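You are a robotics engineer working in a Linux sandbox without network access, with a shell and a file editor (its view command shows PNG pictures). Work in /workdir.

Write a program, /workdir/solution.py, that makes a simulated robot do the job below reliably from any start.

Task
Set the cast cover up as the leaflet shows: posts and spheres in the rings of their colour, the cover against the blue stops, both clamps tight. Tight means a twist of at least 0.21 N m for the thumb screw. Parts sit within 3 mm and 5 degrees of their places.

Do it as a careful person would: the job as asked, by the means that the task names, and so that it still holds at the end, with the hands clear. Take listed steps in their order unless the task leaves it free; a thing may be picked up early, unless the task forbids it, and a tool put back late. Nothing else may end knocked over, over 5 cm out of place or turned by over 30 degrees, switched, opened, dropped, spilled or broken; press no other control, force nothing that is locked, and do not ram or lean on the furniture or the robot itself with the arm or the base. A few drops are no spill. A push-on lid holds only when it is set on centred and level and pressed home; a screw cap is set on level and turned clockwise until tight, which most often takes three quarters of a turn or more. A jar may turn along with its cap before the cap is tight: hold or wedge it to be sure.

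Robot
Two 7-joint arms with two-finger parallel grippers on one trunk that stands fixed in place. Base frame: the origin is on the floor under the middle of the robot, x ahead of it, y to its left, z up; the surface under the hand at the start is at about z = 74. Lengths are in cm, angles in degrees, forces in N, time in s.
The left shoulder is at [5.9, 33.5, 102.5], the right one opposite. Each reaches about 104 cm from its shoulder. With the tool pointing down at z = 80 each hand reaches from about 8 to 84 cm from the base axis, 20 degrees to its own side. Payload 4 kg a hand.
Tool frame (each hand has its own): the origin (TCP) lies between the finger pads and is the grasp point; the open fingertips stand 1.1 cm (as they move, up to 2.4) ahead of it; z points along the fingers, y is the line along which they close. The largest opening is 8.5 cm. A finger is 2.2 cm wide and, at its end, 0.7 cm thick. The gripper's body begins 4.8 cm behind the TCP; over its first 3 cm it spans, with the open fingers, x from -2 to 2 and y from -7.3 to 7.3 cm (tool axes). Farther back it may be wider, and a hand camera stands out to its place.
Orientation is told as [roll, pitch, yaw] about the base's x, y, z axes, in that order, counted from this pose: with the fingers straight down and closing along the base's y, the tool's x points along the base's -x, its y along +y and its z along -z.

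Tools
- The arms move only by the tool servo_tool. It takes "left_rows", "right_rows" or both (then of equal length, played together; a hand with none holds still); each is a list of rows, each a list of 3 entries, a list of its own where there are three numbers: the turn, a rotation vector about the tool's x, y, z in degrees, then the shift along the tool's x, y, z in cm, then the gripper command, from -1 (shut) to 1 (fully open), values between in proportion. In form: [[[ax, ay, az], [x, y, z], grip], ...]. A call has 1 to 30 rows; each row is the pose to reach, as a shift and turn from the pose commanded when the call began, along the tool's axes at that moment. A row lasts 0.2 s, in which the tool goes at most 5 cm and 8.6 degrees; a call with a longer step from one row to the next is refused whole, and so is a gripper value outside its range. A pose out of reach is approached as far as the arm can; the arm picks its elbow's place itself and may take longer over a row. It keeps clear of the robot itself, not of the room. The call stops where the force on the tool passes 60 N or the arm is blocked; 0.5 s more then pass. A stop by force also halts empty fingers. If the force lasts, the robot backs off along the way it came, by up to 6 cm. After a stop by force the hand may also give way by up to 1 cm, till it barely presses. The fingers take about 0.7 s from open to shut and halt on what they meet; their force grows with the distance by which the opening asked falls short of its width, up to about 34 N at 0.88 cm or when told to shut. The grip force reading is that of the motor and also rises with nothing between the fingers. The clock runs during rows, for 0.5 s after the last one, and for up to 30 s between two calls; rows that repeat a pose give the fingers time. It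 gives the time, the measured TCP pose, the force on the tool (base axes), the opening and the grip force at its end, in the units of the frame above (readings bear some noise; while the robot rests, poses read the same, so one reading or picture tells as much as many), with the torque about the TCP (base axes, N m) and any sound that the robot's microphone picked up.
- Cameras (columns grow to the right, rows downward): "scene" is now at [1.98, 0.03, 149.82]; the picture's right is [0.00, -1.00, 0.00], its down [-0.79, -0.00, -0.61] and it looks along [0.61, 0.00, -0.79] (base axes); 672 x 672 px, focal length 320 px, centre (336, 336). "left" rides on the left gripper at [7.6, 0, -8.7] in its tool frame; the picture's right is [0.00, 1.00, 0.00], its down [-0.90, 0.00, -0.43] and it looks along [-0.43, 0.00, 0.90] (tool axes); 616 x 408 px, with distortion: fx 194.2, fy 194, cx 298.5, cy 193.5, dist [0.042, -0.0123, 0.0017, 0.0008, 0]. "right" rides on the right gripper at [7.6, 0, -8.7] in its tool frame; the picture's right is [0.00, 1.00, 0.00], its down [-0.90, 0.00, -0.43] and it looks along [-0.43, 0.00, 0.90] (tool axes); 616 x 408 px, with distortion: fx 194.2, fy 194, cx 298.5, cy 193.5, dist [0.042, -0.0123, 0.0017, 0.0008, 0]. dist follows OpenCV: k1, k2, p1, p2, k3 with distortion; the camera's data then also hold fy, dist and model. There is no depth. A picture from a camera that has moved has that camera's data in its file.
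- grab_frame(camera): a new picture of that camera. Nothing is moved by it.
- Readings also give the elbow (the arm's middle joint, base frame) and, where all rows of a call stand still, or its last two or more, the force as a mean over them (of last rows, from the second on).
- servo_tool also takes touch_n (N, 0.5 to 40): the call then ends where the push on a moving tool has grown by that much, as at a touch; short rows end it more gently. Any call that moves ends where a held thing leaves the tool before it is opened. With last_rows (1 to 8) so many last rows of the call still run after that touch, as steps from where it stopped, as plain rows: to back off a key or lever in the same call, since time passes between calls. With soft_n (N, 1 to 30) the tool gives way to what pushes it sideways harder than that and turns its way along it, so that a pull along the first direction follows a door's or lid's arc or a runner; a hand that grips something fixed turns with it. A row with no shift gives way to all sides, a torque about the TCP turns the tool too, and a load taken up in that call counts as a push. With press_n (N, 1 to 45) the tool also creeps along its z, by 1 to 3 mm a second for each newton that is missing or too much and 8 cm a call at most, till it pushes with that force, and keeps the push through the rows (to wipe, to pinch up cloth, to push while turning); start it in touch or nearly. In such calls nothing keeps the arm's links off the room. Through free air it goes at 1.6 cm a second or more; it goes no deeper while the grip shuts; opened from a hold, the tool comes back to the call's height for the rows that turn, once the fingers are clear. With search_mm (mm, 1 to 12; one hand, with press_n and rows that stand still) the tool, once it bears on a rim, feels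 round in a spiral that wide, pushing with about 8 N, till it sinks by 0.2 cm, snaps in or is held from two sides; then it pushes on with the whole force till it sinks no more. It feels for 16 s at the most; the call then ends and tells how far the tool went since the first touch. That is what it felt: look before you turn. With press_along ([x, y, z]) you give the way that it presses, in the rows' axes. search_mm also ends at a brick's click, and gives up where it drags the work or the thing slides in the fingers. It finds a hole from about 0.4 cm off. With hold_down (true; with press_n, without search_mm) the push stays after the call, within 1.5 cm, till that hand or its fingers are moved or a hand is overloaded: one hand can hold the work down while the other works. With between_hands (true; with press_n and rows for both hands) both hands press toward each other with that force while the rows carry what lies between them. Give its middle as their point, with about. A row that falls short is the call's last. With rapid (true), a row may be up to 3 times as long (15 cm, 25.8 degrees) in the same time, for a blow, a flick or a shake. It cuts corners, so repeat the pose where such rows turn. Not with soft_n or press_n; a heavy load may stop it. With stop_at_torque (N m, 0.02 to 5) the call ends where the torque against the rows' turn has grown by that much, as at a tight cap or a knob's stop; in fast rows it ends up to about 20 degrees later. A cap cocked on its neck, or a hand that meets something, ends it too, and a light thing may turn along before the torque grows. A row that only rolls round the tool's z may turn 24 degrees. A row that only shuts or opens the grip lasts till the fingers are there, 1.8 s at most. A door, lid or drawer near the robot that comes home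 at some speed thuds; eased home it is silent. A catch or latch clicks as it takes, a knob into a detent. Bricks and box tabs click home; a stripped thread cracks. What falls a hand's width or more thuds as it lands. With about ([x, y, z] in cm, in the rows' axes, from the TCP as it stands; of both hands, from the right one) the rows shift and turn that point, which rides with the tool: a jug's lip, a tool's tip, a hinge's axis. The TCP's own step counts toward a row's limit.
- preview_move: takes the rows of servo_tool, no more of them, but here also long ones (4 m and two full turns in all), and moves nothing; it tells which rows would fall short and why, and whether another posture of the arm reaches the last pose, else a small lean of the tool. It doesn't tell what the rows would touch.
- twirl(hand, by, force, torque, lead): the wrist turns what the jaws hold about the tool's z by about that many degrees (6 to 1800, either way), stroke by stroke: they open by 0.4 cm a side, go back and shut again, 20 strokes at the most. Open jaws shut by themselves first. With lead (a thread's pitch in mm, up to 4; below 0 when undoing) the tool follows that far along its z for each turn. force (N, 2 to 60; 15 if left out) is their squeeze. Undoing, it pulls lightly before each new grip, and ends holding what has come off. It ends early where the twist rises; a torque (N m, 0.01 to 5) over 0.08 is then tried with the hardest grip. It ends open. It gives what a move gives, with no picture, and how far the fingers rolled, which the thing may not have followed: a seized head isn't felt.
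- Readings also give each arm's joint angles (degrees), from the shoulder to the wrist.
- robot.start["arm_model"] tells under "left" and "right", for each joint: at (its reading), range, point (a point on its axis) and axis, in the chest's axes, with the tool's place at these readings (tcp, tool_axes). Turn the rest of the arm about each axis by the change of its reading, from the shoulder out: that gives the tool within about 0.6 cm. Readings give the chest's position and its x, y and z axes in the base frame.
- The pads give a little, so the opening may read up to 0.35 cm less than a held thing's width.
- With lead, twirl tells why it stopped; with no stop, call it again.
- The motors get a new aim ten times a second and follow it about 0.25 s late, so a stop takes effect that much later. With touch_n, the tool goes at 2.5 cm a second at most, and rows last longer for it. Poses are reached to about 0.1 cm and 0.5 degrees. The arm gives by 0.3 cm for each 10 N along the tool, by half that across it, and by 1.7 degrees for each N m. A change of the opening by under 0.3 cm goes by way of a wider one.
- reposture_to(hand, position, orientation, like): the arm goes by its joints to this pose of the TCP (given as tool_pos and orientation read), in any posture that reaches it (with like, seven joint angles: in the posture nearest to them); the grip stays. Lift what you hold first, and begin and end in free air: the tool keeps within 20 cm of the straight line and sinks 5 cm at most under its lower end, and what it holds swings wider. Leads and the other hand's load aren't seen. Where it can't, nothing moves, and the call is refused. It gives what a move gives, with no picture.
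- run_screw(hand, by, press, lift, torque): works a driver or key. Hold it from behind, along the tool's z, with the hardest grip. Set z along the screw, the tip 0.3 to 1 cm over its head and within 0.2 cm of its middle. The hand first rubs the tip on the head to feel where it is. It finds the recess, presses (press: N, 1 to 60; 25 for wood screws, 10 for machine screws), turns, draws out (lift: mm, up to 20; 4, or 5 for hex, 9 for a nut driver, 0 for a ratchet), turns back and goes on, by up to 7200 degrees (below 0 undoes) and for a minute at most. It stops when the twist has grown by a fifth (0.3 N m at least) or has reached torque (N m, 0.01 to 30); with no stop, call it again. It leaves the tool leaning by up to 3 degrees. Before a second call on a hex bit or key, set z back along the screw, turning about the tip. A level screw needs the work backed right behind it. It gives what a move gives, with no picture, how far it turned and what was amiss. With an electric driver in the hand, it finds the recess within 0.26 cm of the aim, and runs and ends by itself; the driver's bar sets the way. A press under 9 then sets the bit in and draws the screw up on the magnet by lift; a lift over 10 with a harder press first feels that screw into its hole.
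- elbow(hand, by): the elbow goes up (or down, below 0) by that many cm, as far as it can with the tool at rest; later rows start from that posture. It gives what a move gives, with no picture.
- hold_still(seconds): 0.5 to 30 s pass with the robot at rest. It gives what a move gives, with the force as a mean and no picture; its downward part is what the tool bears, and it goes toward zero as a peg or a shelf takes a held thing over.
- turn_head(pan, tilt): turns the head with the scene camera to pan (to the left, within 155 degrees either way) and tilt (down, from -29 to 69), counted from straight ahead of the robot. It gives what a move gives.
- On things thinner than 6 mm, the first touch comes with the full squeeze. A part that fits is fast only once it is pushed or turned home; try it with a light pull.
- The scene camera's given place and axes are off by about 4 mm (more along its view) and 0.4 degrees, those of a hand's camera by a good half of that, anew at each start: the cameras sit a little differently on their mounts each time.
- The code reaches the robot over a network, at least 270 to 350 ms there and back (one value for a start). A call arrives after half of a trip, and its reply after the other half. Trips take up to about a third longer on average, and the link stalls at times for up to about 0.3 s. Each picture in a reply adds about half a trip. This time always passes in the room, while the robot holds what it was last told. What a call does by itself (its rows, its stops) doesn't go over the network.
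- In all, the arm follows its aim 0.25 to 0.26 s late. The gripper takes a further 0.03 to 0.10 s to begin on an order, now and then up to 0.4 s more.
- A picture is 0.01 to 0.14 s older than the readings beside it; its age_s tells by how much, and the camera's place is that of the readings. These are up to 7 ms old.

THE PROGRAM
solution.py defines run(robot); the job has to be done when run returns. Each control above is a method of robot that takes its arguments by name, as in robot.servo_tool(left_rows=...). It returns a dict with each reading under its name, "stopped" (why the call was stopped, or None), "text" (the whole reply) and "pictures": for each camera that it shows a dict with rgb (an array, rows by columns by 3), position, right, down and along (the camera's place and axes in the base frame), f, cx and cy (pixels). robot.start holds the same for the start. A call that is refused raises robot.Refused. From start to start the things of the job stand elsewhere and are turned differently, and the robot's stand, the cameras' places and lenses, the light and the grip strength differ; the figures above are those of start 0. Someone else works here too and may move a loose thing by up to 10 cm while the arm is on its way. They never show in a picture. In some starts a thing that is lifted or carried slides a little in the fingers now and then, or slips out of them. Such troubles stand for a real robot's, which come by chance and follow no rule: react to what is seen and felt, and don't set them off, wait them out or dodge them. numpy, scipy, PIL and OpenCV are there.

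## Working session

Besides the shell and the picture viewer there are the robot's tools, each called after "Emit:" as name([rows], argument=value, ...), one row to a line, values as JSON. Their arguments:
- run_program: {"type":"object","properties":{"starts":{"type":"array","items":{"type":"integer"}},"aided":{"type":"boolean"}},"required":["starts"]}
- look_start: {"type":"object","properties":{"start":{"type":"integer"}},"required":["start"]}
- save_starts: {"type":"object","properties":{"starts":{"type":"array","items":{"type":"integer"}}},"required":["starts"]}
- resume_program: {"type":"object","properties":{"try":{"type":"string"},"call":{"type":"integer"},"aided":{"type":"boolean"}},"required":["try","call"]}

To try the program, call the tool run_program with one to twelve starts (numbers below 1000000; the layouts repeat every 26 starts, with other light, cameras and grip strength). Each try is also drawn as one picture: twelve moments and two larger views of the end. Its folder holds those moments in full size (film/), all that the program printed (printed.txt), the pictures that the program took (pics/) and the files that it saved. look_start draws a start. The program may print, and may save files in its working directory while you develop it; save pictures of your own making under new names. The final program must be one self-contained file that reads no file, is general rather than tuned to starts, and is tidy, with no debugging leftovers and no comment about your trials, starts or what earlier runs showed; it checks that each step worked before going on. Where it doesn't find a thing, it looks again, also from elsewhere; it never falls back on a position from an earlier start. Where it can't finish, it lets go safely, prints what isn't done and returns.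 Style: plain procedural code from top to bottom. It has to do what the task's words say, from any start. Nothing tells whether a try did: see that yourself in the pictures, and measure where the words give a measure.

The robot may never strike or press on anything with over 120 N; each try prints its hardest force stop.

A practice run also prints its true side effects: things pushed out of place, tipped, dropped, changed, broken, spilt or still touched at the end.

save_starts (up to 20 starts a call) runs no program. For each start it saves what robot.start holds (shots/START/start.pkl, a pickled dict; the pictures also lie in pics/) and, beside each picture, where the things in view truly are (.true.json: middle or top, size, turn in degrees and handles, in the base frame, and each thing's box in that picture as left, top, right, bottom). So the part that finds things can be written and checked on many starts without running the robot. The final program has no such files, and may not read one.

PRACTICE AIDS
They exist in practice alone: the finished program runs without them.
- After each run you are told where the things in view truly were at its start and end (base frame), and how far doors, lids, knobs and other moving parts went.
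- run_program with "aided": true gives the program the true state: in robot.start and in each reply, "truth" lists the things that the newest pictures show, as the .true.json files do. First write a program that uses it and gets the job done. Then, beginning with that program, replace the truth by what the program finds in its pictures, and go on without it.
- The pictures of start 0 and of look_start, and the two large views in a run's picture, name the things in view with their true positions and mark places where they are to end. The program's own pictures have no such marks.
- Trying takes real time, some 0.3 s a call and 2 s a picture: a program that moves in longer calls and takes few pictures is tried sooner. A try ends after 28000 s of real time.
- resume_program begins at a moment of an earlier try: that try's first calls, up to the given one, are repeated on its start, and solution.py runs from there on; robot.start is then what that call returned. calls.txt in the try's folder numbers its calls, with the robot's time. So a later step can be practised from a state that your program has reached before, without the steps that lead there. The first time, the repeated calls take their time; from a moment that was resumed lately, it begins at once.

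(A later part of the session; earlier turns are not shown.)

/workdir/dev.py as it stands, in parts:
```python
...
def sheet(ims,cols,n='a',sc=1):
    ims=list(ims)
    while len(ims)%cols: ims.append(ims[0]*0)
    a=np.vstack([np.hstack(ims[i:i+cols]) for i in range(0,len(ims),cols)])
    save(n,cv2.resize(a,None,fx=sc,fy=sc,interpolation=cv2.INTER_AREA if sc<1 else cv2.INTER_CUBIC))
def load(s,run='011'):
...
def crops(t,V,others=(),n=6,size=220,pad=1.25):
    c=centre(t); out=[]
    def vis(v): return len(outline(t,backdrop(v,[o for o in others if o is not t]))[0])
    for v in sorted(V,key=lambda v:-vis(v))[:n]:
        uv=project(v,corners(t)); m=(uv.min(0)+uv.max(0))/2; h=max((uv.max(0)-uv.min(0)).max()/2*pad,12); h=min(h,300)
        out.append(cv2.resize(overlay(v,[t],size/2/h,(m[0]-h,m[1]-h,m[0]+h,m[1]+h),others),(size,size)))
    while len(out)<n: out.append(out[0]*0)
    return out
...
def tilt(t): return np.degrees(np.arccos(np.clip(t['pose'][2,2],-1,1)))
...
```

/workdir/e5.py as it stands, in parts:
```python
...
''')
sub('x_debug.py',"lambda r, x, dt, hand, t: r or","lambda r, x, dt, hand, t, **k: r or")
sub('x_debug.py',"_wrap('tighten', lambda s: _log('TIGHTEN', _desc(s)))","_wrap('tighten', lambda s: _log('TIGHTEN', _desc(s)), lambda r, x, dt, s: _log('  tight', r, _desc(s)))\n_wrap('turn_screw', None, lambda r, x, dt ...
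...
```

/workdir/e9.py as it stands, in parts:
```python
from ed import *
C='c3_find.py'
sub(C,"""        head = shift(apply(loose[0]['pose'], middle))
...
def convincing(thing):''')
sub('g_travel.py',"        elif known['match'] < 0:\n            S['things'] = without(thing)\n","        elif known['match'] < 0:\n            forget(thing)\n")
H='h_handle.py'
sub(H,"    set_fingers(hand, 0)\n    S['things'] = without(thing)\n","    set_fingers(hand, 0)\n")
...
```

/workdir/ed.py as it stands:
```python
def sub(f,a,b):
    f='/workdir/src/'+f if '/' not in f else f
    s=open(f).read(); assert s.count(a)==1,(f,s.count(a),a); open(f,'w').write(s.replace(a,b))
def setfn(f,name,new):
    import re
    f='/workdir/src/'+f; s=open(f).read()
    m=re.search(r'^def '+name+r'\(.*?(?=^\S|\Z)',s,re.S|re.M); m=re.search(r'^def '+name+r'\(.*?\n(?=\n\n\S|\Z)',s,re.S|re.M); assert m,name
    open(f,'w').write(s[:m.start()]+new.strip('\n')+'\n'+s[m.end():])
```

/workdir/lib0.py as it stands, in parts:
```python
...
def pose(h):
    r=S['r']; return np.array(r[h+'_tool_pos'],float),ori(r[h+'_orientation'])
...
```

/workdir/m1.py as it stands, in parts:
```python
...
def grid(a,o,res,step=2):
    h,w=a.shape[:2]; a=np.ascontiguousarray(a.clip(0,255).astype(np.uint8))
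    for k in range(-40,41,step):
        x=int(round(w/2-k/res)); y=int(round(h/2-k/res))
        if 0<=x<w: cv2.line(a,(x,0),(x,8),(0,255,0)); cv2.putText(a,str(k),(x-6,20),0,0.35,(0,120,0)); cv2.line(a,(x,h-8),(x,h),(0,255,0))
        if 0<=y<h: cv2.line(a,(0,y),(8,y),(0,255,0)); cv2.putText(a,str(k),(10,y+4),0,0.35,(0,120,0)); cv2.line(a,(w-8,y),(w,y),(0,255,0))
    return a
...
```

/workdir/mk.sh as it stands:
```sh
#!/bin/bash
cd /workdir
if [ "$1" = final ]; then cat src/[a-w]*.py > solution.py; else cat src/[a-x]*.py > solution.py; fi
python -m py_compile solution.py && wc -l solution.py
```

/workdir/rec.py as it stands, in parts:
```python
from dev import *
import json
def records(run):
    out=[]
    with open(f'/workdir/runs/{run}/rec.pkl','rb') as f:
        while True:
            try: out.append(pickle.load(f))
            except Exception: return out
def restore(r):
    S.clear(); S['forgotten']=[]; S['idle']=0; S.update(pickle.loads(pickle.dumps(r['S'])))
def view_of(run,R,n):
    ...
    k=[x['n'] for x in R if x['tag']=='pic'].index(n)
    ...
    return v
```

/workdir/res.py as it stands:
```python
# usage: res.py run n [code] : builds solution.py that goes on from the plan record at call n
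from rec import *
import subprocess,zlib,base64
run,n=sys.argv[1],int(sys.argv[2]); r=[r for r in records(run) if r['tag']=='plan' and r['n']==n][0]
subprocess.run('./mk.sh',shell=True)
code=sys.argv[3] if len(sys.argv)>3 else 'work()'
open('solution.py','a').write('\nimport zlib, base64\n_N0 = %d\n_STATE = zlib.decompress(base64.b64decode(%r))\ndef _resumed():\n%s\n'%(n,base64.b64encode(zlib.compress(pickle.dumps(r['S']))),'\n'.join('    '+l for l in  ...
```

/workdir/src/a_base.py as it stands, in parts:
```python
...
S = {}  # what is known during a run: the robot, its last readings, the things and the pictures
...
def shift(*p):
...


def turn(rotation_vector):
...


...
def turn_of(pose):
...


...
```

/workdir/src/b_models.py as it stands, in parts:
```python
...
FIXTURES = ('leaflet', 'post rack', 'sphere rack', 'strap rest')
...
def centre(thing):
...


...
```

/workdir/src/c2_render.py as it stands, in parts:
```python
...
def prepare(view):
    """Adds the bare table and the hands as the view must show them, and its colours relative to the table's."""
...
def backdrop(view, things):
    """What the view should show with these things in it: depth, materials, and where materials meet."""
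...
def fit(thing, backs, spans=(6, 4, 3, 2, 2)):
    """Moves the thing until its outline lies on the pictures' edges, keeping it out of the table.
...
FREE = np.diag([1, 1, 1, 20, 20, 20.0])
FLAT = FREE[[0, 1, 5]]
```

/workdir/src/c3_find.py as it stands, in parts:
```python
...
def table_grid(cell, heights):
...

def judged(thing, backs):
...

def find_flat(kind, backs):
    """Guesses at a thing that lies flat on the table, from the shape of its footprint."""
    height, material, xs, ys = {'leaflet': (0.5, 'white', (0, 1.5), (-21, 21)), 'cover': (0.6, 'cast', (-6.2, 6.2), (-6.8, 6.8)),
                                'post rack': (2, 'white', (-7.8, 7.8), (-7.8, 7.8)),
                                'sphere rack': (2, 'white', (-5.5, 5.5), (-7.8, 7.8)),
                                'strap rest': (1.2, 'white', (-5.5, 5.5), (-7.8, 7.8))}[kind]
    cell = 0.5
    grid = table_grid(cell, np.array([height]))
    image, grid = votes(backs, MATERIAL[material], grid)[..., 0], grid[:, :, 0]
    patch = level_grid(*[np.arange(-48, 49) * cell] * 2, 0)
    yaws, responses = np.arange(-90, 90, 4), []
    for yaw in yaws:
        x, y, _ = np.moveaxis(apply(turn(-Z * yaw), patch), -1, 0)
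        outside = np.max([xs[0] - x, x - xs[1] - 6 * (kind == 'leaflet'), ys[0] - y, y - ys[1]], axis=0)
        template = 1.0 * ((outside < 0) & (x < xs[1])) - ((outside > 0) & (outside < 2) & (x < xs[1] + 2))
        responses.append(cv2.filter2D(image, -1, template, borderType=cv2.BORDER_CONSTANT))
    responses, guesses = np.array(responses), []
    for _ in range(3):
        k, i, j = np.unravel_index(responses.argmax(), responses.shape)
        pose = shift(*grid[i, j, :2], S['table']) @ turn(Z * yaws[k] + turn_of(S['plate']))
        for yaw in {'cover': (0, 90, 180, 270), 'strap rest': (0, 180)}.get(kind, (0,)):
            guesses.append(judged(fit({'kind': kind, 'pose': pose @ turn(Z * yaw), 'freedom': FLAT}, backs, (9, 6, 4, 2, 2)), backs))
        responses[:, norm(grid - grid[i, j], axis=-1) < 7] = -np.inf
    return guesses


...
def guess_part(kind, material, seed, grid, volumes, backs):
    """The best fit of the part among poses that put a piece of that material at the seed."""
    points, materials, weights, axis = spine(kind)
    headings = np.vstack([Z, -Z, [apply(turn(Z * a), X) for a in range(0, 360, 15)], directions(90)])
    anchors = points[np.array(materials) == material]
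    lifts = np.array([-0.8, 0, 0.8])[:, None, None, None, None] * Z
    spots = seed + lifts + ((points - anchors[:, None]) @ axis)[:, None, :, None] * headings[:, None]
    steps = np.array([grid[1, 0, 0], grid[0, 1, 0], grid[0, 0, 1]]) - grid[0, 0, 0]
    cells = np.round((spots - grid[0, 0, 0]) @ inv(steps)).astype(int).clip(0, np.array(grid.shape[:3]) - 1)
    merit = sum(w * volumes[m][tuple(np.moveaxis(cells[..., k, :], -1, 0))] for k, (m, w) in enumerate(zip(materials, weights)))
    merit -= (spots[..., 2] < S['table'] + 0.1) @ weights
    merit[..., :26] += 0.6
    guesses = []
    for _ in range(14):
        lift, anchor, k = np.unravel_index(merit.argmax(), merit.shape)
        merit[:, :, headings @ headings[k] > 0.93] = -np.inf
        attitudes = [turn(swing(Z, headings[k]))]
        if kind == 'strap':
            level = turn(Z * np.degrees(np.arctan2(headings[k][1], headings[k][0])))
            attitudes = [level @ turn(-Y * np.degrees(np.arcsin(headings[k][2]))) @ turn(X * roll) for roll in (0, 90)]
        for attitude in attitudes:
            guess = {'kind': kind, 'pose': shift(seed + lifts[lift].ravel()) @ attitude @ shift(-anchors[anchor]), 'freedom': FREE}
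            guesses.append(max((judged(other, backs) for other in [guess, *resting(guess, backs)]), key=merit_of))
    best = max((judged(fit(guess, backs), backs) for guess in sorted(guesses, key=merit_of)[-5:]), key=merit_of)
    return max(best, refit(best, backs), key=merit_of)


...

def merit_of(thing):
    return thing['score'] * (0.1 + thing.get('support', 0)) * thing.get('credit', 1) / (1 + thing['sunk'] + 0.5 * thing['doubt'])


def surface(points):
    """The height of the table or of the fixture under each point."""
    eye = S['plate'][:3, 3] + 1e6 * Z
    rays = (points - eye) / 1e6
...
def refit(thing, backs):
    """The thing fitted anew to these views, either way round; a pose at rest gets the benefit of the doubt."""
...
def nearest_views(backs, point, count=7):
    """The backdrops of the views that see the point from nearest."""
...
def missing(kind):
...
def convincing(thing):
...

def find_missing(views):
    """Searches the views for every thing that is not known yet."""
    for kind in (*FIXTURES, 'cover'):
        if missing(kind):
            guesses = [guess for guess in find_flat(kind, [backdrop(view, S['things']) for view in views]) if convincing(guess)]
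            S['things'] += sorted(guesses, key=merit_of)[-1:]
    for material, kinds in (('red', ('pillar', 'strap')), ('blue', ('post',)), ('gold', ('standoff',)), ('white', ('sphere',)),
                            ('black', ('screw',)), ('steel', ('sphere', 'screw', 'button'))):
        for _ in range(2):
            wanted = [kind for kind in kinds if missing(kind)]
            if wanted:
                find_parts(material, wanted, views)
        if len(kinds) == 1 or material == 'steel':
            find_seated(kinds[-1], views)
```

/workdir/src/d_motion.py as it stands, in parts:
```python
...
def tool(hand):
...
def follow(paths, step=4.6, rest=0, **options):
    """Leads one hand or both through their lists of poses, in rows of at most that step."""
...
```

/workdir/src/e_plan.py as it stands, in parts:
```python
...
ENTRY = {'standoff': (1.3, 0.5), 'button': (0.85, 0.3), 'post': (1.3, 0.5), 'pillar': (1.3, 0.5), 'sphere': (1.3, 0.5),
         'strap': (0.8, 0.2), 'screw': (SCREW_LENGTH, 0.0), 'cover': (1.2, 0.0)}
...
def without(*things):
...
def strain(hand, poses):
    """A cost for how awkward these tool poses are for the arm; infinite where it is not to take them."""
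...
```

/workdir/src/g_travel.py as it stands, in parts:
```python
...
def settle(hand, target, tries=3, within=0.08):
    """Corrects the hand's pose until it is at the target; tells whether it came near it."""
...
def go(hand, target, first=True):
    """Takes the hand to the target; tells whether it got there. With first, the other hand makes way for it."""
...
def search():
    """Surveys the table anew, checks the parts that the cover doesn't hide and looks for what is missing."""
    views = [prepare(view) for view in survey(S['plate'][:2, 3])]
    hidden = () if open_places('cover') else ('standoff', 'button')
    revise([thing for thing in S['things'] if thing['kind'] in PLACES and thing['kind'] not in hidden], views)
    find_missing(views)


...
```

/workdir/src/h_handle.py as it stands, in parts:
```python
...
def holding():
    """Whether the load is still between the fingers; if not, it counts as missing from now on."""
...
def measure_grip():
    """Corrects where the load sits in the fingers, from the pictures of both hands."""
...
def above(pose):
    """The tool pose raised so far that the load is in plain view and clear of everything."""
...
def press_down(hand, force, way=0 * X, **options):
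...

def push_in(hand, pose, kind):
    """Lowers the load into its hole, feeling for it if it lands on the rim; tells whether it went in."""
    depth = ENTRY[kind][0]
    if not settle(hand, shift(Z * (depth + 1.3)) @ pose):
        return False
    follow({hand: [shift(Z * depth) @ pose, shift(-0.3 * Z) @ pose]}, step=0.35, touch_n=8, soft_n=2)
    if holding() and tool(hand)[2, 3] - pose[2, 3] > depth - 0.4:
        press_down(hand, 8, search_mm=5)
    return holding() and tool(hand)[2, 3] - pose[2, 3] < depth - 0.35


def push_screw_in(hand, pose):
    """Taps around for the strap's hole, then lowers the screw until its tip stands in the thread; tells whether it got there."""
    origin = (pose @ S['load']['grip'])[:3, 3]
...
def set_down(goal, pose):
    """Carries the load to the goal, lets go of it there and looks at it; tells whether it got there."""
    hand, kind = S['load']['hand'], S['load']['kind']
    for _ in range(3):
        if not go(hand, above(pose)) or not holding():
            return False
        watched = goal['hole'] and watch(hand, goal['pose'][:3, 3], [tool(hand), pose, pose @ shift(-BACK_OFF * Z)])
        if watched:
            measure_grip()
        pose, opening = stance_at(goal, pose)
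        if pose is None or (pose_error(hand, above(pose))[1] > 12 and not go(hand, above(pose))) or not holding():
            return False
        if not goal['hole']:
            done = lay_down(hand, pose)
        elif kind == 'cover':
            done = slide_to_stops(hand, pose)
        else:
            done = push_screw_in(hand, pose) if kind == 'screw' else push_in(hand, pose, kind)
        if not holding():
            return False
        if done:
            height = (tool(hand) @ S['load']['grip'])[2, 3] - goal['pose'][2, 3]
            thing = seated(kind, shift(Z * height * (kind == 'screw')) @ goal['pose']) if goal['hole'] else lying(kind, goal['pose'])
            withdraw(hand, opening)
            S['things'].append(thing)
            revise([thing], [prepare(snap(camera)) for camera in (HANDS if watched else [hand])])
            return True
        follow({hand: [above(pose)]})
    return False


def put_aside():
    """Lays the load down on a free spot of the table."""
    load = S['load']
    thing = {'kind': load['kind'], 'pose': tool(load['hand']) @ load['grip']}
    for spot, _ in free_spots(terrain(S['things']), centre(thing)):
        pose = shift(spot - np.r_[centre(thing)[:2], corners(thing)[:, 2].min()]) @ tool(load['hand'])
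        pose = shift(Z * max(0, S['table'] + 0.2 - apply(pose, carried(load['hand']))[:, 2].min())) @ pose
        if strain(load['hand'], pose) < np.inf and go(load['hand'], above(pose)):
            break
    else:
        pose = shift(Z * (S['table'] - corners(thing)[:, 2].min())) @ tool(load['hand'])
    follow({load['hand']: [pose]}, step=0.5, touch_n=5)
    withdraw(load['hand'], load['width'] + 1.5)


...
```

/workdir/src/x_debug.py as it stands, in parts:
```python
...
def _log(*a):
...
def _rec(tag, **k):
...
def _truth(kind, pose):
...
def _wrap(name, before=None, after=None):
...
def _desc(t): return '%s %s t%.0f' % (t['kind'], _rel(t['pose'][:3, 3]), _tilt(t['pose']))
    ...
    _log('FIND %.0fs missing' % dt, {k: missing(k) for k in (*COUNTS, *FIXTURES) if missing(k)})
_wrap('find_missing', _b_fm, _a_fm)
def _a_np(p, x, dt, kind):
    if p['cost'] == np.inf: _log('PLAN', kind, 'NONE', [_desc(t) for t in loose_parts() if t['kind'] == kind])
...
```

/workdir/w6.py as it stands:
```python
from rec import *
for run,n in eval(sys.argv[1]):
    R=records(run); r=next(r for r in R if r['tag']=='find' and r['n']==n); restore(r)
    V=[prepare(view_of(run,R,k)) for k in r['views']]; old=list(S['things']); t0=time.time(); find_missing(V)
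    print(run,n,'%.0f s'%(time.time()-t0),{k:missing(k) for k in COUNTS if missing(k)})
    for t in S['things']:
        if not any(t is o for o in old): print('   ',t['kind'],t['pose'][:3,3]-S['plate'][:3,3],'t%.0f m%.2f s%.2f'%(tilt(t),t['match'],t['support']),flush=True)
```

```bash
cd /workdir && export OMP_NUM_THREADS=1; for f in runs/01[7-9]*/log.txt runs/021*/log.txt; do grep -v '     \. ' $f | grep -A2 FEEL | grep 'push_in\|revise' | paste - - | awk '{$1="";$2="";print}' | cut -c1-170; done | head -50; awk '$1>=608 && $1<=626' runs/021_start140/log.txt | cut -c1-200; cat > w13.py <<'E'
from rec import *
run='021_start140'; R=records(run); ims=[]
D=lambda t:'%s t%.0f sc%.2f m%.2f s%.2f cr%.1f'%(t['pose'][:3,3]-S['plate'][:3,3],tilt(t),t['score'],t['match'],t.get('support',0),t.get('credit',1))
for n in (267,276,294):
    r=next(r for r in R if r['tag']=='revise' and r['n']==n); restore(r)
    V=[prepare(view_of(run,R,k)) for k in r['views']]
    t=S['things'][r['ids'][0]]
    backs=nearest_views([backdrop(v,without(t)) for v in V],centre(t))
    known=judged(fit(t,backs,(4,3,2,2)),backs); other=refit(t,backs)
    print(n,D(known),'|',D(other))
    if n<290: ims+=crops(known,V,without(t),n=2,size=300,pad=1.6)+crops(other,V,without(t),n=2,size=300,pad=1.6)
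sheet(ims,4)
E
python w13.py
```

```text
  push_in ok off [-0.04 0.08 0.06] 95 172.3 revise standoff [4. 4. 0.] t0 kept placed ERR [-0.04 -0.01 0. ] true tilt 0 0.2s
  push_in ok off [-0.08 0.1 0.07] 118 218.1 revise standoff [-0. -4. 0.] t0 kept placed ERR [-0.04 -0. 0. ] true tilt 0 0.1s
  push_in ok off [-0.15 0.01 0.06] 305 546.2 revise pillar [ -0. -12. 0.] t0 kept placed ERR [-0.04 -0. -0.05] true tilt 0 0.2s
  push_in ok off [-0.07 -0.12 -0.05] 329 589.6 revise pillar [ 0. 12. 0.] t0 kept placed 0.2s
  push_in FAILED off [-0.26 -0.49 1.33] 403 753.7 push_in FAILED off [-0.5 -0.36 1.3 ]
  push_in ok off [-0. -0.13 -0.03] 559 1384.6 revise sphere [-8. 12. 0.] t0 kept placed ERR [-0.03 -0.01 0. ] true tilt 0 0.2s
  push_in ok off [0.06 0.01 0.12] 259 519.8 revise post [8. 4. 0.] t0 kept placed ERR [-0.01 0. 0.02] true tilt 0 0.1s
  push_in ok off [-0.01 -0.03 0.08] 333 669.0 revise pillar [ -0. -12. 0.] t0 kept placed ERR [-0.01 0. -0.06] true tilt 0 0.2s
  push_in ok off [-0.19 -0.09 -0.15] 165 324.8 revise button [-4. 4. 2.5] t0 kept placed ERR [0.05 0.06 0.11] true tilt 0 0.5s
  push_in ok off [ 0.03 -0.23 0.18] 358 698.6 revise pillar [ -0.01 -12. 0. ] t0 kept placed ERR [ 0.05 0.06 -0.04] true tilt 0 0.1s
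  push_in ok off [-0. -0.08 -0.03] 383 744.5 revise pillar [ 0.01 12. 0. ] t0 kept placed ERR [ 0.06 0.06 -0.04] true tilt 0 0.2s
  push_in ok off [-0.08 0.17 0.09] 72 152.8 revise standoff [4. 4. 0.] t0 kept placed ERR [ 0. -0.03 0.01] true tilt 0 0.1s
  push_in ok off [-0.16 -0.16 0.07] 349 662.3 revise pillar [ -0.01 -12. 0. ] t0 kept placed ERR [-0.01 -0.03 -0.04] true tilt 0 0.2s
  push_in ok off [ 0.36 -0.24 -4.69] 643 1591.2 push_in ok off [0.33 0.31 0.36]
  revise sphere [-7.99 12. 0. ] t0 GONE placed ERR [0.31 1.87 1.02] true tilt 84 0.1s
  push_in ok off [ 0.05 0.2 -0.04] 56 119.3 revise standoff [-4. 4. 0.] t0 kept placed ERR [-0.01 -0.06 0.05] true tilt 0 0.2s
  push_in ok off [-0.09 0.17 0.05] 144 293.3 revise standoff [-0. -4. 0.] t0 kept placed ERR [-0.02 -0.06 0.05] true tilt 0 0.1s
  push_in ok off [-0.2 -0. -0.17] 190 371.3 revise button [-4. 4. 2.5] t0 kept placed ERR [-0.01 -0.06 0.14] true tilt 0 0.5s
  push_in ok off [-0.03 -0.01 -0.03] 403 806.9 revise pillar [ 0.01 12. 0. ] t0 kept placed ERR [-0.01 -0.06 -0.01] true tilt 0 0.1s
  push_in ok off [-0.06 0.17 0.06] 52 110.8 revise standoff [4. 4. 0.] t0 kept placed ERR [-0.02 -0.01 0.01] true tilt 0 0.2s
  push_in ok off [0.41 0.12 0.06] 173 355.9 revise button [-4. 4. 2.5] t0 kept placed ERR [-0.02 -0.01 0.11] true tilt 0 0.4s
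  push_in ok off [ 0.01 0.22 -0.04] 198 405.0 revise button [4. 4. 2.5] t0 kept placed ERR [-0.02 -0.01 0.11] true tilt 0 0.5s
  push_in ok off [-0.11 -0.04 0.08] 351 681.7 revise pillar [ -0. -12. 0.] t0 kept placed 0.1s
  push_in ok off [-0.08 0.13 0.05] 93 207.6 revise standoff [-4. 4. 0.] t0 kept placed ERR [ 0.04 -0.02 0.02] true tilt 0 0.2s
  push_in ok off [-0.28 0.05 -0.04] 206 417.4 revise button [-0. -4. 2.5] t0 kept placed ERR [ 0.03 -0.03 0.11] true tilt 0 0.3s
  push_in ok off [-0.21 -0.12 0.16] 230 477.6 revise post [-3.99 8. 0. ] t0 kept placed ERR [ 0.04 -0.02 0.04] true tilt 0 0.1s
  push_in ok off [-0.3 0.1 -0.11] 536 1407.7 revise sphere [ 7.99 -12.01 0. ] t0 kept placed ERR [ 0.03 -0.04 0.02] true tilt 0 0.2s
  push_in ok off [-0.02 0.11 -0.01] 88 189.3 revise standoff [4. 4. 0.] t0 kept placed ERR [ 0.01 -0.06 0.06] true tilt 0 0.2s
  push_in ok off [ 0.2 0.26 -0. ] 218 424.0 revise button [4. 4. 2.5] t0 kept placed ERR [ 0.01 -0.06 0.16] true tilt 0 0.5s
  push_in ok off [-0.17 -0.11 0.06] 422 804.4 revise pillar [ 0.01 12. 0. ] t0 kept placed ERR [ 0.01 -0.06 0.01] true tilt 0 0.2s
  push_in ok off [ 0. 0.01 -0.2 ] 145 300.0 revise button [-0. -4. 2.5] t0 kept placed ERR [ 0.05 -0.02 0.13] true tilt 0 0.5s
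  push_in ok off [-0.07 0.02 0.14] 149 302.0 revise standoff [4. 4. 0.] t0 kept placed ERR [-0.04 -0.01 0.03] true tilt 0 0.2s
  push_in ok off [0.02 0.19 0.06] 302 591.2 revise post [ 8. -4.01 0. ] t0 kept placed ERR [-0.02 0.06 0.03] true tilt 0 0.1s
  push_in ok off [-0.18 0.08 0.07] 343 671.5 revise post [ 8. -4. 0.] t0 kept placed ERR [-0. -0.02 0.08] true tilt 0 0.2s
  push_in ok off [-0.12 0.09 0.12] 87 178.8 revise standoff [-4. 4. 0.] t0 kept placed ERR [0.02 0.01 0.03] true tilt 0 0.2s
  push_in ok off [0.07 0.07 0.12] 264 540.5 revise post [-3.99 8. 0. ] t0 kept placed ERR [0.02 0.01 0.05] true tilt 0 0.2s
  push_in ok off [-0.15 0.04 0.06] 312 621.6 revise post [ 8. -4.01 0. ] t0 kept placed ERR [ 0.01 -0. 0.05] true tilt 0 0.2s
  push_in ok off [-0.01 -0.04 -0.01] 94 187.6 revise standoff [-0. -4. 0.] t0 kept placed ERR [0.01 0.08 0.03] true tilt 0 0.2s
  push_in ok off [-0.11 0.26 0.09] 135 277.6 revise standoff [4. 4. 0.] t0 kept placed ERR [0.01 0.08 0.03] true tilt 0 0.4s
  push_in ok off [-0.13 -0.03 0.15] 338 660.6 revise post [ 8. -4. 0.] t0 kept placed ERR [0.01 0.08 0.05] true tilt 0 0.7s
  push_in ok off [-0.18 -0.08 0.07] 120 236.2 revise standoff [-0. -4. 0.] t0 kept placed ERR [0.04 0.02 0.03] true tilt 0 0.2s
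  push_in ok off [-0.01 -0.06 0.17] 228 442.4 revise post [8. 3.99 0. ] t0 kept placed ERR [0.04 0.01 0.05] true tilt 0 0.2s
  push_in ok off [-0.17 0.06 0.14] 253 507.2 revise post [ 8. -4.01 0. ] t0 kept placed ERR [0.04 0.01 0.05] true tilt 0 0.2s
  push_in ok off [0.24 0.32 0.08] 125 244.6 revise button [4. 4. 2.5] t0 kept placed ERR [-0.01 0.03 0.08] true tilt 0 0.7s
  push_in ok off [ 0. -0.03 0.14] 497 1002.1 revise pillar [-0. 12. 0.] t0 kept placed ERR [-0.04 0. -0.04] true tilt 0 0.3s
  push_in ok off [-0.08 0.14 0.03] 208 402.6 revise post [8. 3.99 0. ] t0 kept placed ERR [ 0.01 -0.04 0.05] true tilt 0 0.2s
  push_in ok off [-0.23 0.06 0.06] 232 453.6 revise post [ 8. -4.01 0. ] t0 kept placed ERR [ 0. -0.04 0.05] true tilt 0 0.2s
  push_in ok off [0.22 0.52 0.86] 484 1299.3 revise sphere [ -8.01 -11.99 0. ] t0 GONE placed ERR [-0.8 0.36 1.04] true tilt 84 0.3s
  push_in ok off [-0.04 -0.04 0.13] 274 521.2 revise post [ 8. -4.01 0. ] t0 kept placed ERR [0.01 0. 0.01] true tilt 0 0.2s
  push_in ok off [ 0.01 -0.02 0.17] 324 623.1 revise pillar [ -0.01 -12. 0. ] t0 kept placed ERR [ 0.01 0.01 -0.06] true tilt 0 0.3s
608 1220.6     . servo l 11 {'touch_n': 12} [ 2.02 22.92  4.26] w4.84 F [0 0 1] Tz-0.03 J [ 26  43  -4 121 140  30  18]  
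609 1221.9     . servo l 2  [ 2.11 22.81  4.43] w4.84 F [ 0  0 -1] Tz0.00 J [ 26  43  -4 121 140  29  19]  
610 1223.2     . servo l 2  [ 2.03 22.94  4.29] w4.84 F [0 1 0] Tz0.01 J [ 26  43  -4 121 139  30  18]  
611 1224.4     . servo l 2  [ 2.   22.85  4.41] w4.84 F [-1 -1  0] Tz-0.02 J [ 26  43  -4 121 140  29  19]  
612 1227.2     . servo l 9 {'touch_n': 6} [ 4.69 22.66  1.23] w4.84 F [ 0 -1  0] Tz-0.04 J [ 24  49  -5 116 142  30  18]  
613 1228.7     . servo l 1  [ 4.67 22.66  1.22] w2.93 F [-1  0  0] Tz0.04 J [ 24  49  -5 116 142  30  18]  
614 1230.9     . servo l 6 {'touch_n': 22} [ 4.69 22.76  3.87] w2.93 F [-1  0  0] Tz-0.01 J [ 26  45  -1 117 141  26  18]  
614 1230.9   pick ok lean -42 gap 0.90
614 1230.9   unwind left
615 1234.4     . servo l 6  [ 2.1  22.56 24.24] w2.93 F [-1  0  0] Tz0.03 J [ 77  29  68 112 135 -20  19]  
616 1234.4 REFUSED reposture_to it found no way there; nothing moved
617 1241.2     . repos l 0  [ 5.68 25.32 41.85] w2.93 F [1 1 0] Tz0.01 J [-29   9 -39 103 132 -21  22]  
618 1241.2 REFUSED reposture_to it found no way there; nothing moved
619 1241.2 REFUSED reposture_to it found no way there; nothing moved
620 1241.2 REFUSED reposture_to it found no way there; nothing moved
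621 1241.2 REFUSED reposture_to it found no way there; nothing moved
622 1249.5     . servo l 19  [-0.1   9.12 17.31] w2.93 F [ 0  0 -1] Tz-0.01 J [-10  48 -45  85  -8  42  76]  
623 1253.1     . servo r 11  [ 4.71 -9.33 13.2 ] w4.85 F [0 1 0] Tz0.02 J [-29  71 -52  61  -6  76 105]  
625 1253.1   grip 2 tip moved [-0.01  0.02 -0.22] turned [ 0.3 -0.4  0. ] prior  fit 
626 1255.9     . servo l 2  [ 0.15  9.14 16.51] w2.93 F [ 1 -1 -1] Tz0.01 J [-10  50 -45  84  -8  42  77]  
267 [-12.19  13.88  -0.75] t0 sc2.62 m0.47 s0.29 cr1.2 | [-12.4   14.    -0.35] t180 sc3.33 m0.59 s0.31 cr1.2
276 [-12.19  13.85  -0.75] t0 sc2.49 m0.45 s0.27 cr1.2 | [-12.38  14.04  -0.35] t180 sc3.21 m0.57 s0.27 cr1.2
294 [-12.18  13.92  -0.75] t0 sc2.58 m0.45 s0.27 cr1.2 | [-12.4   14.1   -0.35] t180 sc3.10 m0.55 s0.28 cr1.2
```

View /workdir/v/a.png

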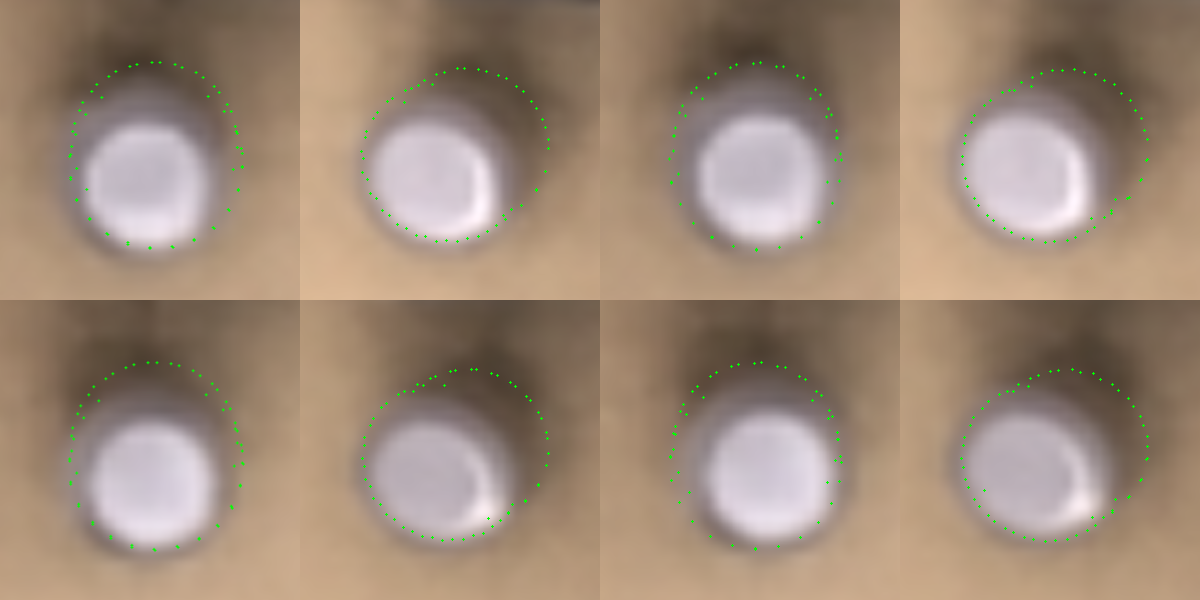

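```bash
cd /workdir && cat runs/01[7-9]*/log.txt runs/021*/log.txt | grep 'push_in' | sed 's/.*push_in //; s/[][]//g' | awk '{printf "%s %.1f\n",$1,$NF}' | sort | uniq -c | sort -k2,2 -k3,3g; for f in runs/01[7-9]*/log.txt runs/021*/log.txt; do grep -v '     \. ' $f | grep -B2 -A1 'push_in' | awk -v f=$f '/push_in/{s=$0; gsub(/[][]/,"",s); n=split(s,a," "); if (a[n]>0.33||a[n]<-0.45) {print f; print p; print $0; getline; print $0}} {if ($0 !~ /FEEL/) p=$0}'; done | cut -c1-170
```

```text
      2 FAILED 1.3
      1 ok -4.7
      1 ok -0.4
      6 ok -0.3
      3 ok -0.2
     25 ok -0.1
     56 ok 0.0
     61 ok -0.0
    151 ok 0.1
     47 ok 0.2
      4 ok 0.3
      1 ok 0.4
      1 ok 0.9
runs/017_start18/log.txt
393  706.7   grip 2 tip moved [-0.04  0.54 -0.04] turned [ 2.8  0.2 -0. ] prior  fit 
396  729.1   push_in FAILED off [-0.26 -0.49  1.33]
396  729.1   push_screw_in FAILED off [-0.26 -0.49  6.58]
runs/017_start18/log.txt
400  731.4   grip 2 tip moved [0.06 0.12 0.04] turned [ 0.2 -0.5 -0. ] prior  fit 
403  753.7   push_in FAILED off [-0.5  -0.36  1.3 ]
403  753.7   push_screw_in FAILED off [-0.5  -0.36  6.55]
runs/017_start24/log.txt
529 1012.1   grip 2 tip moved [ 0.18 -0.13 -0.36] turned [-1.9 -1.6  0.1] prior  fit 
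533 1028.7   push_in ok off [ 0.36 -0.24 -4.69]
535 1032.8   push_screw_in ok off [-0.01  0.08  0.36]
runs/017_start24/log.txt
631 1558.4   unwind right
643 1591.2   push_in ok off [0.33 0.31 0.36]
646 1594.3   revise sphere [-7.99 12.    0.  ] t0 GONE placed ERR [0.31 1.87 1.02] true tilt 84 0.1s
runs/021_start155/log.txt
475 1270.6   grip 2 tip moved [-0.   -0.12 -0.89] turned [-0.7  1.3  0. ] prior ERR [0.03 0.13 1.09] true tilt 4 fit ERR [0.1  0.05 0.2 ] true tilt 4
480 1295.6   push_in ok off [0.22 0.52 0.86]
484 1299.3   revise sphere [ -8.01 -11.99   0.  ] t0 GONE placed ERR [-0.8   0.36  1.04] true tilt 84 0.3s
```

```bash
cd /workdir && export OMP_NUM_THREADS=1; cp -r src old/src_021; python - <<'E'
from ed import *
setfn('h_handle.py','push_in','''
def push_in(hand, pose, kind):
    """Lowers the load into its hole, feeling for it if it lands on the rim; tells whether it went in."""
    depth = ENTRY[kind][0]
    if not settle(hand, shift(Z * (depth + 1.3)) @ pose):
        return False
    follow({hand: [shift(Z * depth) @ pose, shift(-0.3 * Z) @ pose]}, step=0.35, touch_n=8, soft_n=2)
    if holding() and tool(hand)[2, 3] - pose[2, 3] > 0.45:
        press_down(hand, 8, search_mm=5)
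    offset = (tool(hand) - pose)[:3, 3]
    # A sphere can pivot between the pads, so that the hand sinks although the stud stays outside.
    return holding() and (norm(offset) if kind == 'sphere' else offset[2]) < 0.5
''')
sub('h_handle.py',"""        if watched:
            measure_grip()
""","""        if not holding():
            return False
        if watched:
            measure_grip()
""")
sub('h_handle.py',"if strain(load['hand'], pose) < np.inf and go(load['hand'], above(pose)):\n            break",
 "arrived = strain(load['hand'], pose) < np.inf and go(load['hand'], above(pose))\n        if not holding():\n            return\n        if arrived:\n            break")
setfn('c3_find.py','merit_of','''
def merit_of(thing):
    """How well the pictures bear the thing out, less for a pose that is unlikely."""
    on_its_head = thing['kind'] == 'button' and thing['pose'][2, 2] < -0.7
    oddness = thing['sunk'] + 0.5 * thing['doubt'] + 0.4 * on_its_head
    return thing['score'] * (0.1 + thing.get('support', 0)) * thing.get('credit', 1) / (1 + oddness)
''')
sub('c3_find.py','''def find_flat(kind, backs):
    """Guesses at a thing that lies flat on the table, from the shape of its footprint."""''','''def find_flat(kind, backs, lift):
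    """Guesses at a thing that lies flat on the table, or by the lift above it, from the shape of its footprint."""''')
sub('c3_find.py',"grid = table_grid(cell, np.array([height]))","grid = table_grid(cell, np.array([height + lift]))")
sub('c3_find.py',"""        pose = shift(*grid[i, j, :2], S['table']) @ turn(Z * yaws[k] + turn_of(S['plate']))
        for yaw in {'cover': (0, 90, 180, 270), 'strap rest': (0, 180)}.get(kind, (0,)):
            guesses.append(judged(fit({'kind': kind, 'pose': pose @ turn(Z * yaw), 'freedom': FLAT}, backs, (9, 6, 4, 2, 2)), backs))
""","""        pose = shift(*grid[i, j, :2], S['table'] + lift) @ turn(Z * yaws[k] + turn_of(S['plate']))
        for yaw in {'cover': (0, 90, 180, 270), 'strap rest': (0, 180)}.get(kind, (0,)):
            guess = {'kind': kind, 'pose': pose @ turn(Z * yaw), 'freedom': FREE if lift else FLAT}
            guesses.append(judged(fit(guess, backs, (9, 9, 9, 6, 6, 4, 2, 2) if lift else (9, 6, 4, 2, 2)), backs))
""")
sub('c3_find.py','''def find_missing(views):
    """Searches the views for every thing that is not known yet."""
    for kind in (*FIXTURES, 'cover'):
        if missing(kind):
            guesses = [guess for guess in find_flat(kind, [backdrop(view, S['things']) for view in views]) if convincing(guess)]
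            S['things'] += sorted(guesses, key=merit_of)[-1:]
''','''def find_large(views):
    """Adds the missing fixtures and the cover, which may also lie on top of other things."""
    for kind in filter(missing, (*FIXTURES, 'cover')):
        backs, guesses = [backdrop(view, S['things']) for view in views], []
        for lift in (0, 2, 4, 6, 8) if kind == 'cover' else (0,):
            if not any(guess['support'] > 0.45 for guess in guesses):
                guesses += filter(convincing, find_flat(kind, backs, lift))
        S['things'] += sorted(guesses, key=merit_of)[-1:]


def find_missing(views):
    """Searches the views for every thing that is not known yet."""
    find_large(views)
''')
sub('g_travel.py',"""    hidden = () if open_places""","""    find_large(views)
    hidden = () if open_places""")
sub('x_debug.py',"_wrap('find_missing', _b_fm, _a_fm)","_wrap('find_missing', _b_fm, _a_fm)\n_wrap('find_large', lambda views: (missing('cover') and _rec('large', views=[v.get('n') for v in views]), list(S['things']))[1], lambda r, old, dt, views: [_log('  large', _desc(t), 'm%.2f s%.2f %.0fs' % (t['match'], t['support'], dt), _truth(t['kind'], t['pose'])) for t in S['things'] if t['kind'] == 'cover' and not any(o is t for o in old)])")
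E
python w13.py; python w6.py "[('019_start83',n) for n in (253,284)]"; grep 'PLAN cover' runs/021*/log.txt | cut -c1-130
```

```text
267 [-12.19  13.88  -0.75] t0 sc2.62 m0.47 s0.29 cr1.2 | [-12.19  13.87  -0.75] t0 sc2.60 m0.46 s0.30 cr1.2
276 [-12.19  13.85  -0.75] t0 sc2.49 m0.45 s0.27 cr1.2 | [-12.19  13.83  -0.75] t0 sc2.41 m0.43 s0.28 cr1.2
294 [-12.18  13.92  -0.75] t0 sc2.58 m0.45 s0.27 cr1.2 | [-12.19  13.95  -0.75] t0 sc2.64 m0.47 s0.26 cr1.2
019_start83 253 3 s {}
    button [5.37 0.23 1.25] t180 m0.11 s0.29
019_start83 284 7 s {}
    button [5.35 0.24 1.25] t180 m0.25 s0.34
runs/021_start127/log.txt:238  443.4 PLAN cover [12.18 27.97 -1.6 ] t0 left to [0.8  0.2  3.75]  cost 0.2 lean 0 0 gap 0.90 0.2s
runs/021_start140/log.txt:381  777.6 PLAN cover [14.01 25.64 -1.6 ] t0 left to [0.8  0.2  3.75]  cost 1.5 lean 10 10 gap 0.90 0.1s
runs/021_start140/log.txt:426  854.4 PLAN cover [14.76 25.89 -1.6 ] t0 left to [0.8  0.2  3.75]  cost 1.6 lean 10 10 gap 0.90 0.1s
runs/021_start155/log.txt:232  453.6 PLAN cover [12.41 23.51 -1.6 ] t0 left to [0.8  0.2  3.75]  cost 0.2 lean 0 0 gap 0.90 0.2s
runs/021_start223/log.txt:274  521.2 PLAN cover [19.35 32.59 -1.6 ] t0 left to [0.8  0.2  3.75]  cost 0.4 lean 10 10 gap 0.90 0.1s
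runs/021_start83/log.txt:311  652.0 PLAN cover [15.79 30.69 -1.6 ] t0 left to [0.8  0.2  3.75]  cost 0.2 lean 0 0 gap 0.90 0.2s
runs/021_start97/log.txt:259  501.3 PLAN cover [12.05 30.37 -1.6 ] t0 left to [0.8  0.2  3.75]  cost 0.2 lean 0 0 gap 0.90 0.2s
```

```bash
cd /workdir && export OMP_NUM_THREADS=1; python res.py 021_start127 238 "
for off in [(3,2), (0,0), (1,9), (-5,-3)]:
    cover = next((t for t in S['things'] if t['kind'] == 'cover'), None)
    if cover is None: break
    plan = best_move(cover, [{'pose': places('cover')[0], 'hole': True}], terrain(without(cover)))
    if plan['cost'] == np.inf or not pick_up(plan): _log('NO PICK'); break
    go(plan['hand'], shift(*off, 0) @ above(plan['put'])); set_fingers(plan['hand'], 7); S['load'] = None
    _log('DROPPED', off)
    search()
    _log('TRUTH', [(x['centre'], x['tilt']) for x in S['truth'] or [] if 'cover' in x['name']])
    for _ in range(9):
        kind, lost = next_step(), count_lost()
        if kind == 'pillar': break
        if not advance(kind) or count_lost() > lost: search()
    else:
        break
"
```

```text
2046 solution.py
```

Emit:
resume_program(try="021_start127", call=238, aided=true)

```text
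start 127: the program ran to its end; ended at 1161 s after 330 calls; force stops 0; side effects: none; picture: runs/022_start127/film.png
truly, at the start (base frame, cm): standoff middle [46.8, 43.1, 75.9], turned 84.0 degrees; rest button middle [59.6, 34.2, 75.0], turned -22.0 degrees; standoff middle [31.2, 34.8, 75.9], turned -122.0 degrees; rest button middle [27.9, -1.8, 75.0], turned 56.0 degrees; standoff middle [30.6, 24.9, 75.9], turned 67.0 degrees; rest button middle [33.0, -13.7, 75.0], turned 40.0 degrees; stop post middle [48.2, 27.8, 77.8], turned -92.0 degrees; stop post middle [48.0, 22.6, 77.8], turned -92.0 degrees; stop post middle [62.9, -1.0, 77.1], turned -95.0 degrees; datum sphere middle [32.6, -30.0, 77.3], turned -145.0 degrees; datum sphere middle [32.7, -36.3, 77.3], turned 122.0 degrees; datum sphere middle [46.7, -32.0, 78.0], turned -93.0 degrees; datum sphere middle [39.2, -48.2, 77.3], turned -80.0 degrees; cast gearbox cover middle [59.2, 23.9, 75.7], turned -94.0 degrees; heel pillar middle [38.1, -42.8, 77.3], turned -72.0 degrees; clamp strap middle [55.5, -23.9, 75.6], turned -94.0 degrees
truly, at the end (base frame, cm): standoff middle [42.9, 0.0, 76.3], turned 33.0 degrees; rest button middle [42.8, 0.0, 78.3], turned 37.0 degrees; standoff middle [47.0, -8.0, 76.2], turned -101.0 degrees; rest button middle [47.0, -8.0, 78.2], turned -24.0 degrees; stop post middle [43.0, 4.0, 77.4], turned -124.0 degrees; stop post middle [55.0, -8.0, 77.4], turned -77.0 degrees; datum sphere middle [32.6, -30.0, 77.3], turned -145.0 degrees; datum sphere middle [32.7, -36.3, 77.3], turned 122.0 degrees; datum sphere middle [46.7, -32.0, 78.0], turned -93.0 degrees; datum sphere middle [39.2, -48.2, 77.3], turned -80.0 degrees; cast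 gearbox cover middle [48.7, -0.1, 80.2], turned -92.0 degrees; heel pillar middle [38.1, -42.8, 77.3], turned -72.0 degrees; clamp strap middle [55.5, -23.9, 75.6], turned -94.0 degrees; heel pillar middle [31.9, 1.9, 77.3], turned 22.0 degrees; clamp strap middle [70.7, -34.4, 74.6], turned 45.0 degrees; thumb screw middle [42.7, -45.7, 75.0], turned 23.0 degrees
```

```bash
cd /workdir; grep -v '     \. ' runs/022_start127/log.txt | grep -v 'unwind\|final\|kept placed\|kept  ' | cut -c1-190 | head -70
```

```text
246  460.8   pick ok lean 0 gap 0.90
249  466.4 DROPPED (3, 2)
249  466.4 SEARCH
283  511.4   revise strap [  8.26 -23.64   0.16] t12 moved [ 0.02 -0.    0.03]  ERR [-0.04  0.03 -0.02] true tilt 12 8.4s
283  511.4   revise standoff [-4.24  3.86 -0.23] t3 moved [-0.19 -0.1  -0.23]  ERR [-0.13 -0.09 -0.24] true tilt 3 8.4s
283  511.4   revise standoff [4. 4. 0.] t0 GONE placed ERR [-0.01  0.03 -0.01] true tilt 0 8.4s
283  511.4   revise standoff [-0. -4.  0.] t0 GONE placed ERR [-0.02  0.03 -0.01] true tilt 0 8.4s
283  511.4   revise button [-4.13  4.01  2.5 ] t0 moved [-0.13  0.01  0.  ] placed ERR [ 0.05  0.04 -0.02] true tilt 3 8.4s
283  511.4   found standoff [3.66 5.1  1.  ] t90 m0.15 s0.22
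283  511.4 FIND 33s missing {'standoff': 1, 'cover': 1}
283  511.4 TRUTH [([48.8, -0.1, 80.3], 31)]
283  511.4 PLAN standoff [3.66 5.1  1.  ] t90 left to [18.01 11.07 -0.6 ] SPARE cost 7.1 lean 0 15 gap 0.90 25.3s
287  546.4   revise standoff [3.66 5.1  1.  ] t90 GONE  ERR [-0.16  0.57  0.38] true tilt 0 0.2s
287  546.4   large cover [1.38 4.93 5.68] t7 m0.34 s0.23 6s ERR [-0.64  1.04  2.71] true tilt 31
287  546.4   found cover [1.38 4.93 5.68] t7 m0.34 s0.23
287  546.4 FIND 9s missing {'standoff': 2}
287  546.4 PLAN cover [1.38 4.93 5.68] t7 left to [11.01 21.97 -1.6 ]  cost 0.3 lean 7 0 gap 0.90 0.2s
292  561.8 FIND 3s missing {'standoff': 2}
297  576.0   pick FAILED lean 7 gap 0.90
297  576.0 SEARCH
331  624.4   revise standoff [-4.31  3.98 -0.23] t4 moved [-0.05  0.03 -0.  ]  ERR [-0.19 -0.01 -0.25] true tilt 3 9.2s
331  624.4   found standoff [-0.02 -4.01  0.  ] t0 m0.22 s0.37
331  624.4 FIND 36s missing {'standoff': 1, 'cover': 1}
331  624.4 PLAN standoff NONE ['standoff [-4.31  3.98 -0.23] t4']
331  624.4 SEARCH
365  701.5   revise strap [  8.21 -23.63   0.17] t12 moved [-0.02  0.01 -0.02]  ERR [-0.06  0.03 -0.05] true tilt 12 12.9s
365  701.5   revise post [8. 4. 0.] t0 GONE placed ERR [-0.01  0.03  0.01] true tilt 0 12.9s
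365  701.5   found post [8.04 3.99 0.  ] t0 m0.54 s0.41
365  701.5 FIND 42s missing {'standoff': 1, 'cover': 1}
365  701.5 PLAN standoff NONE ['standoff [-4.31  3.98 -0.23] t4']
365  701.5 SEARCH
399  777.9   revise strap [  8.19 -23.63   0.16] t12 moved [-0. -0.  0.]  ERR [-0.06  0.03 -0.05] true tilt 12 9.3s
399  777.9   revise standoff [-4.34  4.02 -0.2 ] t6 moved [-0.    0.02  0.03]  ERR [-0.21  0.02 -0.22] true tilt 3 9.3s
399  777.9 FIND 32s missing {'standoff': 1, 'cover': 1}
399  777.9 PLAN standoff NONE ['standoff [-4.34  4.02 -0.2 ] t6']
399  777.9 SEARCH
433  854.0   revise standoff [-4.3   3.93 -0.24] t4 moved [ 0.01  0.   -0.03]  ERR [-0.18 -0.03 -0.25] true tilt 3 9.0s
433  854.0   revise standoff [-0.02 -4.01  0.  ] t0 GONE placed ERR [-0.03  0.02 -0.01] true tilt 0 9.0s
433  854.0   found standoff [ 0.56 -7.14  3.01] t124 m0.39 s0.31
433  854.0 FIND 39s missing {'standoff': 1, 'cover': 1}
433  854.0 PLAN standoff [ 0.56 -7.14  3.01] t124 left to [11.01 22.57 -0.6 ]  cost 6.0 lean 14 -20 gap 0.90 31.7s
437  890.7   revise standoff [ 0.56 -7.14  3.01] t124 GONE   0.2s
437  890.7   large cover [3.32 3.76 1.69] t17 m0.44 s0.32 6s ERR [ 1.24  0.33 -1.35] true tilt 31
437  890.7   found cover [3.32 3.76 1.69] t17 m0.44 s0.32
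437  890.7   found standoff [-0. -4.  0.] t0 m0.49 s0.39
437  890.7 FIND 10s missing {'standoff': 1}
437  890.7 PLAN cover [3.32 3.76 1.69] t17 left to [11.01 21.97 -1.6 ]  cost 0.4 lean 7 -10 gap 0.90 0.2s
441  906.2   revise cover [3.1  3.82 0.  ] t0 moved [-0.02 -0.21 -1.5 ]   0.7s
441  906.2   revise standoff [-4.41  3.97 -0.31] t5 moved [-0.09  0.07 -0.07]  ERR [-0.28  0.02 -0.32] true tilt 3 0.7s
441  906.2 FIND 1s missing {'standoff': 1}
447  918.6   pick FAILED lean 0 gap 0.90
447  918.6 SEARCH
481  966.3   revise standoff [-4.32  4.   -0.27] t5 moved [ 0.09 -0.06  0.04]  ERR [-0.29  0.01 -0.28] true tilt 1 11.2s
481  966.3 FIND 6s missing {'standoff': 1}
481  966.3 PLAN cover [3.1  3.82 0.  ] t0 left to [11.01 21.97 -1.6 ]  cost 0.3 lean 0 0 gap 0.90 0.2s
487 1004.5 FIND 2s missing {'standoff': 1}
493 1018.1   pick FAILED lean 0 gap 0.90
493 1018.1 SEARCH
527 1065.2   revise strap [  8.21 -23.62   0.18] t12 moved [0.01 0.01 0.02]  ERR [-0.05  0.04 -0.03] true tilt 12 17.1s
527 1065.2   revise standoff [-4.03  3.99  0.  ] t0 moved [0.19 0.03 0.27] placed ERR [-0.05  0.02 -0.01] true tilt 0 17.1s
527 1065.2   revise post [8.04 3.99 0.  ] t0 GONE placed ERR [0.02 0.02 0.01] true tilt 0 17.1s
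527 1065.2   found post [7.36 0.59 1.  ] t90 m0.76 s0.31
527 1065.2 FIND 11s missing {'standoff': 1}
527 1065.2 PLAN cover [3.1  3.82 0.  ] t0 left to [11.01 21.97 -1.6 ]  cost 0.3 lean 0 0 gap 0.90 0.2s
531 1102.5   revise screw [13.01 -3.5  -0.23] t82 moved [-0.03  0.11  0.  ]   0.8s
531 1102.5   revise post [7.36 0.59 1.  ] t90 GONE  ERR [-0.33 -1.58 -0.82] true tilt 0 0.8s
531 1102.5 FIND 6s missing {'standoff': 1, 'post': 1}
534 1115.6   pick FAILED lean 0 gap 0.90
534 1115.6 SEARCH
568 1160.1   revise strap [  8.19 -23.63   0.15] t12 moved [-0.02 -0.01 -0.02]  ERR [-0.07  0.04 -0.05] true tilt 12 14.2s
```

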